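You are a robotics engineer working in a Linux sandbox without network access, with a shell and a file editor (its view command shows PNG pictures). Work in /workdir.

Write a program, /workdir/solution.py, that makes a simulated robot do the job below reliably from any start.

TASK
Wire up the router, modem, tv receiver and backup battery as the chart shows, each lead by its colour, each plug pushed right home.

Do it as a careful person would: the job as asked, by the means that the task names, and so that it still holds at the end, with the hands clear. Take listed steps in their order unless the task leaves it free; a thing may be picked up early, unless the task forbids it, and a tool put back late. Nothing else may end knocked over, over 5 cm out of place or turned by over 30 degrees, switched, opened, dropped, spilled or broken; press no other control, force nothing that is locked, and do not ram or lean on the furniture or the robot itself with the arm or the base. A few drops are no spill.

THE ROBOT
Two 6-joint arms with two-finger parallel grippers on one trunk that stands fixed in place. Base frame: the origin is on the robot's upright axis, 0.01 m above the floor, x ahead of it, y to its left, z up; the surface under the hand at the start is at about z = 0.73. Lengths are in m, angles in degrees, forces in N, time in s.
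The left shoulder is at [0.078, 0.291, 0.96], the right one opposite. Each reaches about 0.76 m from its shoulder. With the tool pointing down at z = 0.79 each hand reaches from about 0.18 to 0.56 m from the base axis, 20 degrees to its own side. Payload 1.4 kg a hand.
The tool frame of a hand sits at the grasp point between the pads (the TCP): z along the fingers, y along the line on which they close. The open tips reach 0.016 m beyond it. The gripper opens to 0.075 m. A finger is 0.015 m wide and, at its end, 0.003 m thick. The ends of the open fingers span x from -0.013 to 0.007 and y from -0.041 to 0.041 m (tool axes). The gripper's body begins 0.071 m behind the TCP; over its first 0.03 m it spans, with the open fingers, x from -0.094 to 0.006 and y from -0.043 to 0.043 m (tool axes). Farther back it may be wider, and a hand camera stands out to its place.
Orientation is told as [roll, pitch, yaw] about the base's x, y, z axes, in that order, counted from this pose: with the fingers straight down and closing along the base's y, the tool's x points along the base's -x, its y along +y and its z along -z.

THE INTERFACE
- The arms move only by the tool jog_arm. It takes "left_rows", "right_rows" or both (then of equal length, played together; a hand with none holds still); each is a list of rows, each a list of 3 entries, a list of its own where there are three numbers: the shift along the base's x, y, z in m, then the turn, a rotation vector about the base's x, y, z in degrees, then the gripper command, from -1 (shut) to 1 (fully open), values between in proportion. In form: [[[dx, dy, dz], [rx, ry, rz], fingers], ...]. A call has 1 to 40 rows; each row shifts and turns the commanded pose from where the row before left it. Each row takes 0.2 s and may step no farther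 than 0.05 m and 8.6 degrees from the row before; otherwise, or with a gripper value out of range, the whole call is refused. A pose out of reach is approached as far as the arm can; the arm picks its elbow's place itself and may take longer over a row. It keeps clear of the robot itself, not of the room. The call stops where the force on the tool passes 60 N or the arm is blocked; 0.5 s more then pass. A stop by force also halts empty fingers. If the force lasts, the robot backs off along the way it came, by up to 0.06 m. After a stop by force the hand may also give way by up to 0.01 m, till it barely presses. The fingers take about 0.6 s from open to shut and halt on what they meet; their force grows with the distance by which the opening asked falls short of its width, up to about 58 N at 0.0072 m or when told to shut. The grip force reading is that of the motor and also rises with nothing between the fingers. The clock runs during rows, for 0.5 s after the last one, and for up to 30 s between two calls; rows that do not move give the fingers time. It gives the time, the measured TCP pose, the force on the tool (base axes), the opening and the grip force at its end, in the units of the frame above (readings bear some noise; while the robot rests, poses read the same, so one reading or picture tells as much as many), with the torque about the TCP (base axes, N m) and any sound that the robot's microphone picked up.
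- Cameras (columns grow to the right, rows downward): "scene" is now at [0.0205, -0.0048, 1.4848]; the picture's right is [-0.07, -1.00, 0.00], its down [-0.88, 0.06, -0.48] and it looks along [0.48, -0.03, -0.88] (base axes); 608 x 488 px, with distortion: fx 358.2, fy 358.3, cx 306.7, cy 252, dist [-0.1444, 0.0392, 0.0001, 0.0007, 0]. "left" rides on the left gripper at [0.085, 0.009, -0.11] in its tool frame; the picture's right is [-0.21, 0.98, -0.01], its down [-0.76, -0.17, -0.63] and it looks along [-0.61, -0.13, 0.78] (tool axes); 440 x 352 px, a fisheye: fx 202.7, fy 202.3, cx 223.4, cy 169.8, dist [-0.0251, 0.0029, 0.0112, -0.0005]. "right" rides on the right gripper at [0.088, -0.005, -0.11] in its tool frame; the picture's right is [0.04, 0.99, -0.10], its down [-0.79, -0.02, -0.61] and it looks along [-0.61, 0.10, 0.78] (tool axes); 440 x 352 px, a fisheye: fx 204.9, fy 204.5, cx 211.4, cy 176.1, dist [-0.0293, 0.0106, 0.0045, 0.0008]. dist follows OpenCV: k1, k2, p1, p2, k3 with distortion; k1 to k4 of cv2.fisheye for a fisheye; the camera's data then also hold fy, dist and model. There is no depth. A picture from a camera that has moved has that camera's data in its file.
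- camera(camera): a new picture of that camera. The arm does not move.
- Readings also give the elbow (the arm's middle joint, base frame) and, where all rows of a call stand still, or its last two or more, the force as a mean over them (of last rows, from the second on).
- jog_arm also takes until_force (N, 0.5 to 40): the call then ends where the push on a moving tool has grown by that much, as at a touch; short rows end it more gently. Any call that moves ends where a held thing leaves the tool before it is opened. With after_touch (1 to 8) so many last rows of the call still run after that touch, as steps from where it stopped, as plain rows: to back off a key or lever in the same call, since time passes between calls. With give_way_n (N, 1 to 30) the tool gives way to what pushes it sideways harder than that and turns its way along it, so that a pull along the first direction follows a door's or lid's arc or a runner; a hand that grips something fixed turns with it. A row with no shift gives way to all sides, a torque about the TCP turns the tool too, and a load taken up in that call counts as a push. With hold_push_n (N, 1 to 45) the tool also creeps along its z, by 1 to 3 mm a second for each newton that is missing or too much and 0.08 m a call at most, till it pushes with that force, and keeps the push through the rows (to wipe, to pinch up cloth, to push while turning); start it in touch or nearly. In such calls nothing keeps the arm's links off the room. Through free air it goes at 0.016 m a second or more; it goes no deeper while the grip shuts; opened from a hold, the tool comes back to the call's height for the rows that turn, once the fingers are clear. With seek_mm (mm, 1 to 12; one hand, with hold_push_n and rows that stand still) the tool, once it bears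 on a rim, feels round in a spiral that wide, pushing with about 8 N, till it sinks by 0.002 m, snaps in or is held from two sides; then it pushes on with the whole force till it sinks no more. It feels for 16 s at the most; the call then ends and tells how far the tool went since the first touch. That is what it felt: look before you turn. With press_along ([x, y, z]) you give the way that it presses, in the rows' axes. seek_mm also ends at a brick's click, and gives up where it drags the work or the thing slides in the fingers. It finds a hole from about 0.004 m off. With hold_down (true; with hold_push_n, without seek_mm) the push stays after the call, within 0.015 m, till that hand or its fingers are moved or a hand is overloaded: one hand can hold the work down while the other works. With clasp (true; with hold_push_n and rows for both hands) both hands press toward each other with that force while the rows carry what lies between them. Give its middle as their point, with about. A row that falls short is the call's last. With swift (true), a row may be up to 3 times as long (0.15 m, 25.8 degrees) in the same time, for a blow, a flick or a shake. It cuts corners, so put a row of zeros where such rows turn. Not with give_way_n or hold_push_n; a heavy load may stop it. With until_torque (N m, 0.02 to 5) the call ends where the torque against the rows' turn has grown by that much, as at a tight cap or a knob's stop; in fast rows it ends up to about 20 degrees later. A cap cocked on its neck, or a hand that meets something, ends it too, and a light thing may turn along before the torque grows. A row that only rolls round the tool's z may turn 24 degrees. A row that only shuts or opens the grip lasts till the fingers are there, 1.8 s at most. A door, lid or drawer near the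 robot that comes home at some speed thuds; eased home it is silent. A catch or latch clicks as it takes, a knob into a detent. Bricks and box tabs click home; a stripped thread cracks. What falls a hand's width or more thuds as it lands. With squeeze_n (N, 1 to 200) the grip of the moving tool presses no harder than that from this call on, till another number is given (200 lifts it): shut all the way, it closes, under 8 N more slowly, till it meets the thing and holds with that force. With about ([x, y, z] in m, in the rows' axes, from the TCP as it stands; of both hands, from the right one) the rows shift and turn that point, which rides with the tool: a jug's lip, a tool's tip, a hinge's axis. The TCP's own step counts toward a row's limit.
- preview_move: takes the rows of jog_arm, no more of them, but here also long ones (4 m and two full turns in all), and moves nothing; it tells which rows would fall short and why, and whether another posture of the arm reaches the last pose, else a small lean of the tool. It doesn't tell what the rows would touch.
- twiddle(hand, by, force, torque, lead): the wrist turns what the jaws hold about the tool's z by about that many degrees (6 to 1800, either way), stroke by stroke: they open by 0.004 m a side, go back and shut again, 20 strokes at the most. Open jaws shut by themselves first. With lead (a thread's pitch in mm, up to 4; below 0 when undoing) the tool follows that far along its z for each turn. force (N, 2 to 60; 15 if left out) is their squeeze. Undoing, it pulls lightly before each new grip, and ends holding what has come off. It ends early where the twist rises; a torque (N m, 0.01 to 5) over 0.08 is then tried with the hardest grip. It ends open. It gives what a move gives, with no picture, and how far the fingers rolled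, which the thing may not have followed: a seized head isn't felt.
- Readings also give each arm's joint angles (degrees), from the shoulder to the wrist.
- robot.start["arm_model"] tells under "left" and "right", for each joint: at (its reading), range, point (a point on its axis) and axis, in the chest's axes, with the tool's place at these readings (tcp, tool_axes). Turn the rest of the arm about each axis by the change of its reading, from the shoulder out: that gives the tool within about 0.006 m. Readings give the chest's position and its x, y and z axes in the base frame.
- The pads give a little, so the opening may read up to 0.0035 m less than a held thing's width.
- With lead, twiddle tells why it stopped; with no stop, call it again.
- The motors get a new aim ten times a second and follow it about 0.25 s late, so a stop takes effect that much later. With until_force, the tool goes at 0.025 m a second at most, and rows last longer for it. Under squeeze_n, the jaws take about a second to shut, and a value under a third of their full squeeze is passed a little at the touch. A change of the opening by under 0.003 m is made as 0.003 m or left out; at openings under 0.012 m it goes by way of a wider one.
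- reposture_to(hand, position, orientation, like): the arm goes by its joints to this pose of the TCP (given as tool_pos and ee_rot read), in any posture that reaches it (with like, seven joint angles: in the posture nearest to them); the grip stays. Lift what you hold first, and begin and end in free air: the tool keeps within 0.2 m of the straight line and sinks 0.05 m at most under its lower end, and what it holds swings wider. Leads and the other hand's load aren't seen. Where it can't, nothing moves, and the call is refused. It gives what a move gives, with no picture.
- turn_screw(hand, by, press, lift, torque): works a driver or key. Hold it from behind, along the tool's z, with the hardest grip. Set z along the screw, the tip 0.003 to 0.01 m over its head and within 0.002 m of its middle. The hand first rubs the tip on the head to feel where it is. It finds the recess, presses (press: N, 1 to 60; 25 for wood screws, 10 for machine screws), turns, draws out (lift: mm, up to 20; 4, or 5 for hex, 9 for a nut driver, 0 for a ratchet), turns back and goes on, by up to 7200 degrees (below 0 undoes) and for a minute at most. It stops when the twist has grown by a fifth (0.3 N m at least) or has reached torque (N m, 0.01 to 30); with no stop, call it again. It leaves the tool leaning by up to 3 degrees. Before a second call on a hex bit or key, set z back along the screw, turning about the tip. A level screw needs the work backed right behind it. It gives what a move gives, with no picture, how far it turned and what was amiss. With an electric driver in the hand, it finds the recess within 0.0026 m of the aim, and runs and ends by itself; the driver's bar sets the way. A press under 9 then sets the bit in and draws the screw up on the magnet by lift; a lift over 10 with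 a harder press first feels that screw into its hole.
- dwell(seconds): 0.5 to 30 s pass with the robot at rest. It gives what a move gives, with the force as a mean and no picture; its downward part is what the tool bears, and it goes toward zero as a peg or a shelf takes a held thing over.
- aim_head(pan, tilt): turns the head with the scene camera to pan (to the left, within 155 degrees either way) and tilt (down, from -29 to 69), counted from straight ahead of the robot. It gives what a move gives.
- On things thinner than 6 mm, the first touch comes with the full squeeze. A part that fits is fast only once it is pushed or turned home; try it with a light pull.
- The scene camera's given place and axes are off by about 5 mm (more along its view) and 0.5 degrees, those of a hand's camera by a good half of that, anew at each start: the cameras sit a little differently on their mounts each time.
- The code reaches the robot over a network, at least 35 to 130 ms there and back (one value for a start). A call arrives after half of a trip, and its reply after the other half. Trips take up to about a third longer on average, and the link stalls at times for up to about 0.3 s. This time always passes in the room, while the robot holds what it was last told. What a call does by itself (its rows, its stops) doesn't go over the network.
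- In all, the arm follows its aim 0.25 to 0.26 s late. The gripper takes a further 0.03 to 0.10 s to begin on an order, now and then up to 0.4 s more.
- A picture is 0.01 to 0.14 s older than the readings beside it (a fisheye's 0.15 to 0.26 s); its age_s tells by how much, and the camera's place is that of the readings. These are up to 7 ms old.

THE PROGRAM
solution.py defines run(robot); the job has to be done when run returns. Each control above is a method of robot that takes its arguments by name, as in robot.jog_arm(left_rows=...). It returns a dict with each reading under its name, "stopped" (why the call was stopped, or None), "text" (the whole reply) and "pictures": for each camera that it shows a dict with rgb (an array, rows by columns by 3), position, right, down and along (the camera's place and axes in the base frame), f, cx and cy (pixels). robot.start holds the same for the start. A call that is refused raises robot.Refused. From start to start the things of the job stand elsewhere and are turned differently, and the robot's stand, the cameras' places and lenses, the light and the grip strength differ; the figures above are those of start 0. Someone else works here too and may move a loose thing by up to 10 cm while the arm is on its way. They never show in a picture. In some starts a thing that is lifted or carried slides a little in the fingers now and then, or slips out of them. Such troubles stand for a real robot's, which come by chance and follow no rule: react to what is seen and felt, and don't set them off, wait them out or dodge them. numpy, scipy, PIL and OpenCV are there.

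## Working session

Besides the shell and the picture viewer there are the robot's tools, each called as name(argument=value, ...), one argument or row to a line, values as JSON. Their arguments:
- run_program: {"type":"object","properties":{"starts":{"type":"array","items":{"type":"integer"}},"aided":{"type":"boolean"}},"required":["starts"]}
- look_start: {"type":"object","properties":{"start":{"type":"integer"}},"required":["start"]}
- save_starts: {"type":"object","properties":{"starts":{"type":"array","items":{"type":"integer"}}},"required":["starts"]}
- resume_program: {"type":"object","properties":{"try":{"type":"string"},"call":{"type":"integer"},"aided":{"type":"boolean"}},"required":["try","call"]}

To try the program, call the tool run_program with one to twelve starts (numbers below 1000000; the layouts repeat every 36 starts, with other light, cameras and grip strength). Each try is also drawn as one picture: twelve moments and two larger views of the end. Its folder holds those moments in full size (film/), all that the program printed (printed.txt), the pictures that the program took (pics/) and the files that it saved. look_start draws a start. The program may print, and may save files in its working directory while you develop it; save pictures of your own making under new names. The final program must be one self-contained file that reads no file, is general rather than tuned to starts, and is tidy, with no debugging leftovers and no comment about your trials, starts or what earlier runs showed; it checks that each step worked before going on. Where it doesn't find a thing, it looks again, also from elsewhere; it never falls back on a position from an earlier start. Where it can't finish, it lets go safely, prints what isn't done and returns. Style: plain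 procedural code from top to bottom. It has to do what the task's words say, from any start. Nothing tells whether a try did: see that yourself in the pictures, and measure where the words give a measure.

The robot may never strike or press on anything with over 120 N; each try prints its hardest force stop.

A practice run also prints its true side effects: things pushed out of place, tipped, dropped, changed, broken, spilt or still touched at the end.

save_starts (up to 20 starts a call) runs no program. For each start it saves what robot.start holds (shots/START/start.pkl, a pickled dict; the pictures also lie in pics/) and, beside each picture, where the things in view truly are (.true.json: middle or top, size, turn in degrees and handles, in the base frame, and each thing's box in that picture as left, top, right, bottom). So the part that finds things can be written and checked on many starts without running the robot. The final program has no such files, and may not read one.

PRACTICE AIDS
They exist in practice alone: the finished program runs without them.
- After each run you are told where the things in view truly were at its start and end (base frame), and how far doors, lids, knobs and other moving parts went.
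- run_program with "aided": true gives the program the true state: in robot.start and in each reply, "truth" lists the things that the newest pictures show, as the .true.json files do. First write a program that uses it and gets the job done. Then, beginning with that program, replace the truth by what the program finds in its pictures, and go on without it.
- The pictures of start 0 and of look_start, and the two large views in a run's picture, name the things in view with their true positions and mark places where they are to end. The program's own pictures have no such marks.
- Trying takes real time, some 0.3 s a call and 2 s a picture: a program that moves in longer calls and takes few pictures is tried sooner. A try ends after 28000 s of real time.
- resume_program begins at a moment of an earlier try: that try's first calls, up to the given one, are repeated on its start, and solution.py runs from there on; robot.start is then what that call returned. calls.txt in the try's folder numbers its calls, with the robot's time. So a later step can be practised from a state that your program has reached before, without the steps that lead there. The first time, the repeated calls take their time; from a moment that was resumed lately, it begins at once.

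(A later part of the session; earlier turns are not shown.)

```bash
cd /workdir/dev; wc src/*.py; cat src/50_handling.py src/55_turning.py
```

```text
  140   637  4956 src/10_head.py
  175  1397 10197 src/20_row.py
  402  2582 19789 src/30_arm.py
  318  2387 17791 src/40_plugs.py
   47   331  2712 src/45_chart.py
  259  1898 13825 src/50_handling.py
  120  1115  7976 src/55_turning.py
  202  1457 10474 src/60_insert.py
  149   929  7386 src/70_main.py
 1812 12733 95106 total
# ---------------------------------------------------------------- taking plugs up and laying them down

# A plug is pushed in with the fingers leaning toward its nose, their tips on the rear of its body.
TILT, GRIP_BEHIND = 33 * DEG, 11 * MM
PLUG_SQUEEZE, LEAD_SQUEEZE = 200, 18

# Where, and turned which ways, a hand may lay something down in front of the boxes.
LAY_PLACES = corners(np.arange(-0.216, -0.07, 0.023), np.arange(-0.525, 0.53, 0.025), [0])
LAY_STEP = 10 * DEG
LAY_HEADINGS = np.arange(-18, 19) * LAY_STEP


def room_at(job, tool, sockets):
    """How far the hand keeps off the boxes, the chart, the trunk and the plugs in some sockets."""
    def gap(points, blocks):
        low, high = np.transpose(blocks, (1, 0, 2))[:, :, None]
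        return np.linalg.norm(points - np.clip(points, low, high), axis=-1).min()

    points = carry(tool, HAND)
    return min(gap(points, box_blocks(job) + plug_blocks(sockets) + [job.chart]), gap(carry(job.row, points), [TRUNK]))


def can_stand(job, hand, tool, sockets, spare=3 * DEG):
    """Whether the hand can come down to this pose and go up again."""
    return leeway(job, hand, tool) > spare and leeway(job, hand, raised(tool)) > spare / 3 and room_at(job, tool, sockets) > 5 * MM


def reach_of(job, hand, tilt):
    """For each place and heading to lay down at, whether the hand can stand there with this tilt."""
    if (hand, tilt) not in job.reach:
        job.reach[hand, tilt] = np.array([[near and can_stand(job, hand, tool_for(place, heading, tilt), job.sockets)
                                           for heading, near in zip(LAY_HEADINGS, abs(LAY_HEADINGS - bearing(job, hand, place)) < 135 * DEG)]
                                          for place in LAY_PLACES])
    return job.reach[hand, tilt]


def free_room(job, colour, paths):
    """A map of how far it is to the next thing on the table, but for these stretches of a lead."""
    scene = job.scene
    near = np.zeros(scene.bare.shape, np.uint8)
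    cv2.polylines(near, [np.int32((path - scene.grid[0, 0])[:, 1::-1] / scene.cell) for path in paths], False, 1, round(0.044 / scene.cell))
    own = cv2.dilate(np.uint8(scene.maps[colour] > 0.25), np.ones((5, 5))) & near
    return cv2.distanceTransform(((scene.clutter < 0.3) | own) & scene.bare, cv2.DIST_L2, 3) * scene.cell


def ready_for(job, socket, places, headings):
    """Whether plugs that lay at these places and headings could be taken up for a socket."""
    ready = np.any([reach_of(job, hand, TILT) for hand in socket.hands], axis=0)
    away, nearest = cKDTree(LAY_PLACES).query(places)
    return ready[nearest, np.int32(np.round((wrapped(headings) - LAY_HEADINGS[0]) / LAY_STEP))] & (away < 0.03)


def cheapest(job, grip, cost):
    """The cost, place and heading of the cheapest of the ways of laying down that the hand can reach."""
    cost = cost + 50 * ~reach_of(job, grip.hand, grip.tilt)
    i, j = np.unravel_index(cost.argmin(), cost.shape)
    return cost[i, j], LAY_PLACES[i], LAY_HEADINGS[j]


def plan_laying(job, end, grip):
    """The best way to lay down an end that is taken with this grip: free, within reach, and with little strain on its lead."""
    socket, headings = end.socket, LAY_HEADINGS - grip.turned
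    plugs = LAY_PLACES[:, None] + direction(headings) * grip.back
    free = free_room(job, end.colour, [end.path[:30]])
    room = np.min([value_at(job.scene, free, plugs + direction(headings) * along) for along in (-0.025, 0, 0.02)], axis=0)
    cost = 6 * np.clip(1 - room / 0.04, 0, 1) ** 2 + 2 * np.linalg.norm(plugs - socket.place, axis=-1) + 8 * abs(plugs[..., 0] + 0.11)
    cost += 1.5 * times_near(plugs, [end.place] + job.tried[end.colour], 0.03) + 20 * np.maximum(-0.17 - plugs[..., 0], 0)

    root = end.path[:round((grip.back + 0.13) / TRACE_STEP)][-1]
    drawn = plugs - root
    bend = np.arctan2(drawn[..., 1], drawn[..., 0]) - headings
    cost += 0.8 * abs(bend) + 0.2 * abs(headings) + 5 * abs(np.linalg.norm(drawn, axis=-1) - np.linalg.norm(end.place - root))
    for share, stray in product((0.1, 0.35, 0.6), (-15 * DEG, 15 * DEG)):
        cost += 0.7 * ~ready_for(job, socket, plugs, headings + share * bend + stray)
    cost += 0.25 * len(job.tried[end.colour]) * ~ready_for(job, socket, plugs, end.heading + 0.1 * (headings - end.heading))

    apart = plugs - end.other.place
    cost += 25 * np.clip(0.06 - socket.side * apart @ direction(end.other.heading + np.pi / 2), 0, 0.12)
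    cost += 8 * end.other.seated * np.maximum(0.6 * socket.span - socket.side * apart[..., 1], 0)
    cost += 60 * np.maximum(np.linalg.norm(apart, axis=-1) - max(np.linalg.norm(end.place - end.other.place), socket.span + 0.13), 0)
    return cheapest(job, grip, cost)


def grip_on(job, hand, spot, reverse, tilt, behind, back=0.0, final=False):
    """A grip on a plug, or on its lead so far back from it, with the hand heading its way or the reverse."""
    twist = spot.heading - bearing(job, hand, spot.place)
    return SimpleNamespace(hand=hand, spot=spot, turned=wrapped(twist + reverse * np.pi) - twist, tilt=tilt, behind=behind,
                           back=back, final=final)


def grip_pose(grip, height):
    """The tool's pose for a grip, with the fingertips so high over what its spot lies on."""
    heading = grip.spot.heading + grip.turned
    return tool_for(grip.spot.place + rot_z(heading) @ [-grip.behind, 0, height - VIEW_HEIGHT], heading, grip.tilt)


def final_grip(job, end):
    """The grip to push a plug in with, if a hand can take it so and it lies free enough."""
    tried = job.tried[end.colour]
    stretch = (-20, 16) if len(tried) < 3 else (-17, -2)
    if end.kind and crowding(end, *stretch) < 0.06 + 0.04 * len(tried) and times_near(end.place, tried, 8 * MM) < 2:
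        for hand in end.socket.hands:
            grip = grip_on(job, hand, end, False, TILT, GRIP_BEHIND * job.size, final=True)
            if (abs(grip.turned) < 1 or len(tried) > 1) and can_stand(job, hand, grip_pose(grip, 0), filled(job)):
                return grip
    return None


def spots_along(job, end, places):
    """Spots on a lead at places along the path from its end, headed toward that end."""
    return [SimpleNamespace(colour=end.colour, kind="lead", view=job.scene, place=places[k], back=k * TRACE_STEP,
                            heading=end.ways[k - 1:k + 3].mean() - np.pi) for k in range(6, len(places) - 2, 2)]


def carrying_grips(job, end, wanted=0.0):
    """The best grip, for each hand and each way round, on an end or on its lead, about as far back from it as wanted."""
    spots = [(end, along, 0.0) for along in (0, 7, -7) if end.kind and not wanted]
    spots += [(spot, 0, spot.back) for spot in spots_along(job, end, end.path) if spot.back < max(0.16, wanted + 0.02)]
    options, tried = [], job.tried[end.colour]
    for spot, along, back in spots:
        cost = 10 * crowding(spot, along - 9, along + 9) + abs(along) / 10 + 25 * abs(back - wanted)
        cost += (back > 0) * (1 + 3 * (len(tried) % 3 == 2)) + 1.5 * times_near(spot.place, tried, 12 * MM)
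        options += [(cost + abs(tilt - 15) / 40, spot, along, back, tilt) for tilt in (15, 33, 0, -18) if on_table(spot.place, 8 * MM)]
    grips = []
    for hand, reverse in product(SIDE, (False, True)):
        for cost, spot, along, back, tilt in sorted(options, key=lambda option: option[0]):
            grip = grip_on(job, hand, spot, reverse, tilt * DEG, (4 + (along if reverse else -along)) * MM, back)
            if can_stand(job, hand, grip_pose(grip, 0), filled(job)):
                grip.cost = cost
                grips.append(grip)
                break
    return grips


def choose_grip(job, end, before=None):
    """The grip to push a plug in with or, failing that, the best one to move it with."""
    def cost(grip):
        change = before is not None and (grip.hand != before.hand or abs(grip.turned - before.turned) > 1)
        return grip.cost + plan_laying(job, end, grip)[0] + change

    return final_grip(job, end) or min(carrying_grips(job, end), default=None, key=cost)


def set_kind(job, end, kind):
    """Notes what kind of plug an end has, and with that which socket is its own."""
    end.kind = kind
    if end.socket.kind != kind:
        end.socket = next(socket for socket in job.sockets if (socket.colour, socket.kind) == (end.colour, kind))


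def look_closer(job, grip):
    """Takes the open hand over the spot of a grip and finds that anew with its camera; tells whether it is there."""
    spot = grip.spot
    job.opening[grip.hand] = (PLUGS.get(spot.kind, [7])[0] + 11) * MM
    if not travel(job, grip.hand, grip_pose(grip, 28 * MM)):
        return False
    view = hand_view(job, grip.hand, spot.place)
    seen = search_any_plug(job, view, spot.colour, spot.place, 14 * MM, spot.heading) if spot.kind in PLUGS else search_lead(view, spot)
    dev_view(job, seen)  # DEV
    if seen.score < 0.42:
        return False
    planned, spot.view, spot.place, spot.heading = spot.heading, view, seen.place, seen.heading
    if spot.kind in PLUGS:
        set_kind(job, spot, seen.kind)
    elif not can_stand(job, grip.hand, grip_pose(grip, 0), filled(job), 1 * DEG):
        spot.heading = planned
    return True


def approach(job, end):
    """Brings a hand over an end; gives the grip that suits what its camera shows, or None."""
    grip = choose_grip(job, end)
    for again in (False, True, True):
        note("  grip", grip and (grip.hand, "FINAL" if grip.final else (round(grip.turned), round(grip.tilt / DEG), grip.back, round(grip.cost, 1))))  # DEV
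        if grip is None:
            return None
        over = grip_pose(grip, 0)
        if not look_closer(job, grip):
            job.tried[end.colour].append(grip.spot.place)
            return None
        better = choose_grip(job, end, grip) if grip.spot is end and (grip.final or not again) else grip
        if better and better.hand == grip.hand and better.spot is grip.spot:
            if np.linalg.norm(step_between(over, grip_pose(better, 0))[3:]) < 25 * DEG:
                return better
        grip = better
    return None


def touch_down(job, grip):
    """Lowers the open fingers round a plug or lead till they rest on something; tells at what height."""
    slide = direction(grip.spot.heading + grip.turned) * 3 * MM * np.sin(grip.tilt)
    settle(job, grip.hand, shifted(grip_pose(grip, 14 * MM), -slide), 2 * MM)
    for depth in (-5 * MM, -11 * MM, -17 * MM):
        ease(job, grip.hand, shifted(grip_pose(grip, depth), -slide))
        floor = stance_of(tool_now(job, grip.hand))[0][2] + VIEW_HEIGHT - grip.spot.place[2]
        if floor > depth + 3 * MM:
            break
    return floor


def held_width(job, hand):
    """The width of what the fingers hold, in mm at size 1."""
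    return (job.state[hand + "_grip_width"] / MM + 0.9) / job.size


def let_go(job, hand):
    """Opens the fingers and lifts them off; leaning aside, they are first drawn out from under what they held."""
    set_fingers(job, hand, job.state[hand + "_grip_width"] + 0.016)
    tool = tool_now(job, hand)
    away = -0.02 * tool[:3, 2] * [1, 1, 0] * abs(tool[2, 1])
    move(job, hand, shifted(tool, away), raised(shifted(tool, away)))


def pinch(job, grip):
    """Shuts the fingers on a plug or lead, notes how it sits in them and lifts it; tells whether it came along."""
    hand = grip.hand
    set_fingers(job, hand, 0, 3, squeeze_n=PLUG_SQUEEZE if grip.spot.kind in PLUGS else LEAD_SQUEEZE)
    tool = tool_now(job, hand)
    tips, heading, tilt = stance_of(tool)
    grip.held = tips_in_tool(tilt) @ make_pose([(grip.spot.place - tips) @ direction(heading), 0, 0])
    note("    shut: width", round(held_width(job, hand), 1), "ahead", round((grip.spot.place - tips) @ direction(heading) / MM, 1), "z", round(tips[2] / MM, 1), dev_plug(job, hand))  # DEV
    ease(job, hand, shifted(tool, [0, 0, 25 * MM]), stride=0.013)
    return job.state[hand + "_grip_width"] > 0.2 * MM and held_width(job, hand) < 21 and tool_now(job, hand)[2, 3] > tool[2, 3] + 10 * MM


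def take(job, grip):
    """Sets the fingers down round a plug or lead and picks it up; tells whether it is held."""
    hand, spot = grip.hand, grip.spot
    place, sight = spot.place, spot.place - spot.view.eye
    for _ in range(3):
        floor = touch_down(job, grip)
        spot.place = place + sight * [1, 1, 0] / sight[2] * np.clip(floor, -6 * MM, 3 * MM)
        miss = abs(step_between(tool_now(job, hand), grip_pose(grip, floor))[:3] @ rot_z(spot.heading))
        note("    down: floor", round(floor / MM, 1), "miss", miss / MM, dev_plug(job, hand))  # DEV
        if miss[0] < (3 if grip.final else 6 if spot.kind in PLUGS else 14) * MM and miss[1] < 4 * MM:
            break
    if floor < 9 * MM and miss[1] < 7 * MM and pinch(job, grip):
        return True
    let_go(job, hand)
    return False


def round_the_front(job, hand, goal):
    """Places by which a lead is drawn round the front of the boxes, not over them."""
    start, end = stance_of(tool_now(job, hand))[0], stance_of(goal)[0]
    stops = [[-0.09, start[1], TRAVEL_HEIGHT]] * bool(start[0] > -0.05) + [[-0.09, end[1], TRAVEL_HEIGHT]] * bool(end[0] > -0.07)
    return stops if abs(start[1] - end[1]) > 0.03 else []


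def lay_down(job, end, grip):
    """Lays a held end flat on a free part of the table."""
    cost, place, heading = plan_laying(job, end, grip)
    note("  lay at", place[:2] / MM, "from", round(end.heading / DEG), "to", round((heading - grip.turned) / DEG), "cost", round(cost, 1))  # DEV
    goal = make_pose(place, rot_z(heading)) @ inverse(grip.held)
    travel(job, grip.hand, *(shifted(goal, [0, 0, z * MM]) for z in (30, 20, 8, 2, -2)), by=round_the_front(job, grip.hand, goal))
    note("    laid", dev_plug(job, grip.hand))  # DEV
    let_go(job, grip.hand)


# ---------------------------------------------------------------- turning a whole lead round

# Shares of the way across and of the way up. A lead is peeled off in an arc, and drawn out on a slope that keeps it taut.
PEELING = [(0, 0), (0.03, 0.17), (0.13, 0.4), (0.3, 0.64), (0.5, 0.83), (0.75, 0.95), (1, 1)]
DRAWING = [(0, 0), (0.02, 0.1), (0.2, 0.3), (0.4, 0.5), (0.6, 0.68), (0.8, 0.85), (1, 1)]


def plan_turning(job, pin, grip):
    """The best way to lay out a lead that hangs from this grip: its plugs free, near their sockets and headed that way."""
    spot, sockets = grip.spot, [socket for socket in job.sockets if socket.colour == pin.colour]
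    headings = wrapped(pin.heading + LAY_HEADINGS - spot.heading - grip.turned)
    ahead, left = direction(headings), direction(headings + np.pi / 2)
    along, across, _ = (pin.bend - spot.place) @ rot_z(pin.heading)
    bends = LAY_PLACES[:, None] + along * ahead + across * left
    mouths = bends + (pin.half - 0.033) * ahead
    last_down = LAY_PLACES[:, None] + (pin.half - abs(pin.half - spot.back) - 0.04) * ahead

    free = free_room(job, pin.colour, [end.path for end in pin.ends])
    cost = 1.2 * abs(headings) + 15 * abs(mouths[..., 0] + 0.095) + 40 * np.maximum(TABLE_X[0] + 0.03 - bends[..., 0], 0)
    cost += 30 * np.maximum(-0.105 - last_down[..., 0], 0) + 100 * np.maximum(abs(mouths[..., 1]) - 0.52, 0)
    for x, y in product((-0.03, 0, 0.025), (-0.022, 0.022)):
        cost += 2.5 * np.clip(1 - value_at(job.scene, free, mouths + x * ahead + y * left) / 0.04, 0, 1) ** 2
    cost += 8 * np.min([abs(socket.place[1] - socket.side * 0.09 - mouths[..., 1]) for socket in sockets], axis=0)
    cost += 3 * abs(np.mean([socket.place[1] for socket in sockets]) - mouths[..., 1])
    for socket, stray in product(sockets, (-30, -15, 0, 15, 30)):
        cost += 0.5 * ~ready_for(job, socket, mouths, headings + stray * DEG)
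    return cheapest(job, grip, cost)


def turning_grip(job, pin):
    """The best grip to hang a lead from: as near to its bend as a hand can get."""
    options = []
    for end, strand in zip(pin.ends, pin.strands):
        for spot in spots_along(job, end, strand):
            sight = as_seen(job.scene, spot.place) + direction(spot.heading) * np.array([[-0.01], [0], [0.01]])
            cost = 25 * max(abs(pin.half - spot.back), 0.03) + 1.5 * times_near(spot.place, job.tried[pin.colour], 15 * MM)
            cost += 10 * crowding(spot, -12, 12) + 4 * (value_at(job.scene, job.scene.maps[pin.colour], sight).mean() < 0.2)
            cost += 3 * max(abs(wrapped(spot.heading - pin.heading)) - 25 * DEG, 0)
            options += [(cost + tilt / 50, spot, tilt) for tilt in (15, 33, 42) if on_table(spot.place, 8 * MM)]
    grips = []
    for hand, reverse in product(SIDE, (False, True)):
        found = ((cost, grip_on(job, hand, spot, reverse, tilt * DEG, 4 * MM)) for cost, spot, tilt in sorted(options, key=itemgetter(0)))
        found = ((cost, grip) for cost, grip in found if can_stand(job, hand, grip_pose(grip, 6 * MM), filled(job)))
        grips += [(cost + plan_turning(job, pin, grip)[0], grip) for cost, grip in islice(found, 4)]
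    return min(grips, key=itemgetter(0), default=(0, None))[1]


def sweep(job, grip, low, high, heading, shares):
    """Stances for a held lead from a low place to a high one, at these shares of the way across and of the way up."""
    places = low + (high - low) * np.array(shares)[:, [0, 0, 1]]
    limits, tilts = np.linspace(135, 105, len(places)) * DEG, np.linspace(grip.tilt, 12 * DEG, len(places))
    return np.c_[places, np.clip([heading - bearing(job, grip.hand, place) for place in places], -limits, limits), tilts]


def swing_over(job, grip, top, landing, place, heading):
    """Peels a held lead off the table up to a top, turns it on the way to a landing, draws it out down to a place and lets go."""
    hand = grip.hand
    up = sweep(job, grip, stance_of(tool_now(job, hand))[0], top, grip.spot.heading + grip.turned, PEELING)
    down = sweep(job, grip, place, landing, heading, DRAWING)[::-1]
    move(job, hand, *poses_through(job, hand, [*up, down[0]]), stride=0.03)
    if not move(job, hand, *poses_through(job, hand, [stance_from(job, hand, tool_now(job, hand)), *down[1:]]), stride=0.025):
        here = stance_from(job, hand, tool_now(job, hand))
        move(job, hand, *poses_through(job, hand, [here, [-0.1, here[1], 0.005, 0.8 * here[3], 10 * DEG]]))
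    let_go(job, hand)


def turn_lead(job, pin, grip):
    """Hangs a lead up by its bend, turns it round in the air and lays it out in front of its sockets."""
    job.tried[pin.colour].append(grip.spot.place)
    note("TURN", pin.colour, (pin.mouth[:2] / MM).round(), round(pin.heading / DEG), grip and (grip.hand, round(grip.turned), round(grip.tilt / DEG), round((pin.half - grip.spot.back) / MM)))  # DEV
    if look_closer(job, grip) and take(job, grip):
        _, place, heading = plan_turning(job, pin, grip)
        ahead = direction(pin.heading + heading - grip.spot.heading - grip.turned)
        height = min(pin.half + 0.8 * abs(pin.half - grip.spot.back) + 0.025, 0.4)
        landing = np.clip(place + ahead * (height - 0.02) + [0, 0, height], [-1, -0.54, 0], [-0.06, 0.54, 1])
        note("  out at", landing[:2] / MM, round(np.arctan2(ahead[1], ahead[0]) / DEG), "h", round(height / MM), "cost", round(_, 1))  # DEV
        swing_over(job, grip, [-0.08, np.clip(pin.mouth[1], -0.45, 0.45), height], landing, place, heading)


def plan_hauling(job, end, grip):
    """The best place and heading to draw a lead to, with a good half of it between the fingers and its seated end."""
    start, seated = grip.spot.place * [1, 1, 0], end.other.place * [1, 1, 0]
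    ways = np.linspace(start, LAY_PLACES, 20)
    cost = 60 * abs(np.linalg.norm(LAY_PLACES - seated, axis=1) - half_length(job, end.colour) - (0.03 if end.hangs else -0.02))
    cost += 8 * (value_at(job.scene, free_room(job, end.colour, [end.path]), ways) < 6 * MM).mean(0)
    cost += 2 * (end.socket.side * (LAY_PLACES - seated)[:, 1] > 0) + 10 * abs(LAY_PLACES[:, 0] + 0.17)
    x, y, _ = (seated - LAY_PLACES).T[..., None]
    askew = LAY_HEADINGS - (np.arctan2(y, x) / 2 if end.hangs else np.arctan2(y, x) + grip.turned + end.socket.side * 30 * DEG)
    return cheapest(job, grip, cost[:, None] + 3 * abs(wrapped(askew)))


def comb(job, grip, place, heading):
    """Slides the fingers over the table to a place while a lead runs through them, and picks it up there; tells whether it is held."""
    hand, spot = grip.hand, grip.spot
    touch_down(job, grip)
    set_fingers(job, hand, 13 * MM)
    for x, y, yaw in np.linspace([*spot.place[:2], spot.heading + grip.turned], [*place[:2], heading], 14)[1:]:
        ease(job, hand, tool_for([x, y, stance_of(tool_now(job, hand))[0][2] - 2.5 * MM], yaw, grip.tilt), stride=0.01)
    spot.place, spot.heading = stance_of(tool_now(job, hand))[0], heading - grip.turned
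    if pinch(job, grip):
        return True
    let_go(job, hand)
    return False


def haul_in(job, end):
    """Hangs up the free half of a lead whose other end is seated, so that it comes up and untwists, and lays it out anew."""
    half = half_length(job, end.colour)
    grips = carrying_grips(job, end, 0 if end.hangs else half - 0.05)
    grip = min(grips, default=None, key=lambda grip: grip.cost + plan_hauling(job, end, grip)[0])
    job.tried[end.colour].append(grip.spot.place if grip else end.place)
    note("  HAUL", end.hangs, grip and (grip.hand, grip.back, plan_hauling(job, end, grip)))  # DEV
    if grip and look_closer(job, grip):
        _, place, heading = plan_hauling(job, end, grip)
        if comb(job, grip, place, heading) if end.hangs else take(job, grip):
            place = grip.spot.place if end.hangs else place
            top = np.array([-0.06, end.other.place[1], min(np.linalg.norm(place - end.other.place) - 0.01, half + 0.01)])
            swing_over(job, grip, top, top, place, heading)
```

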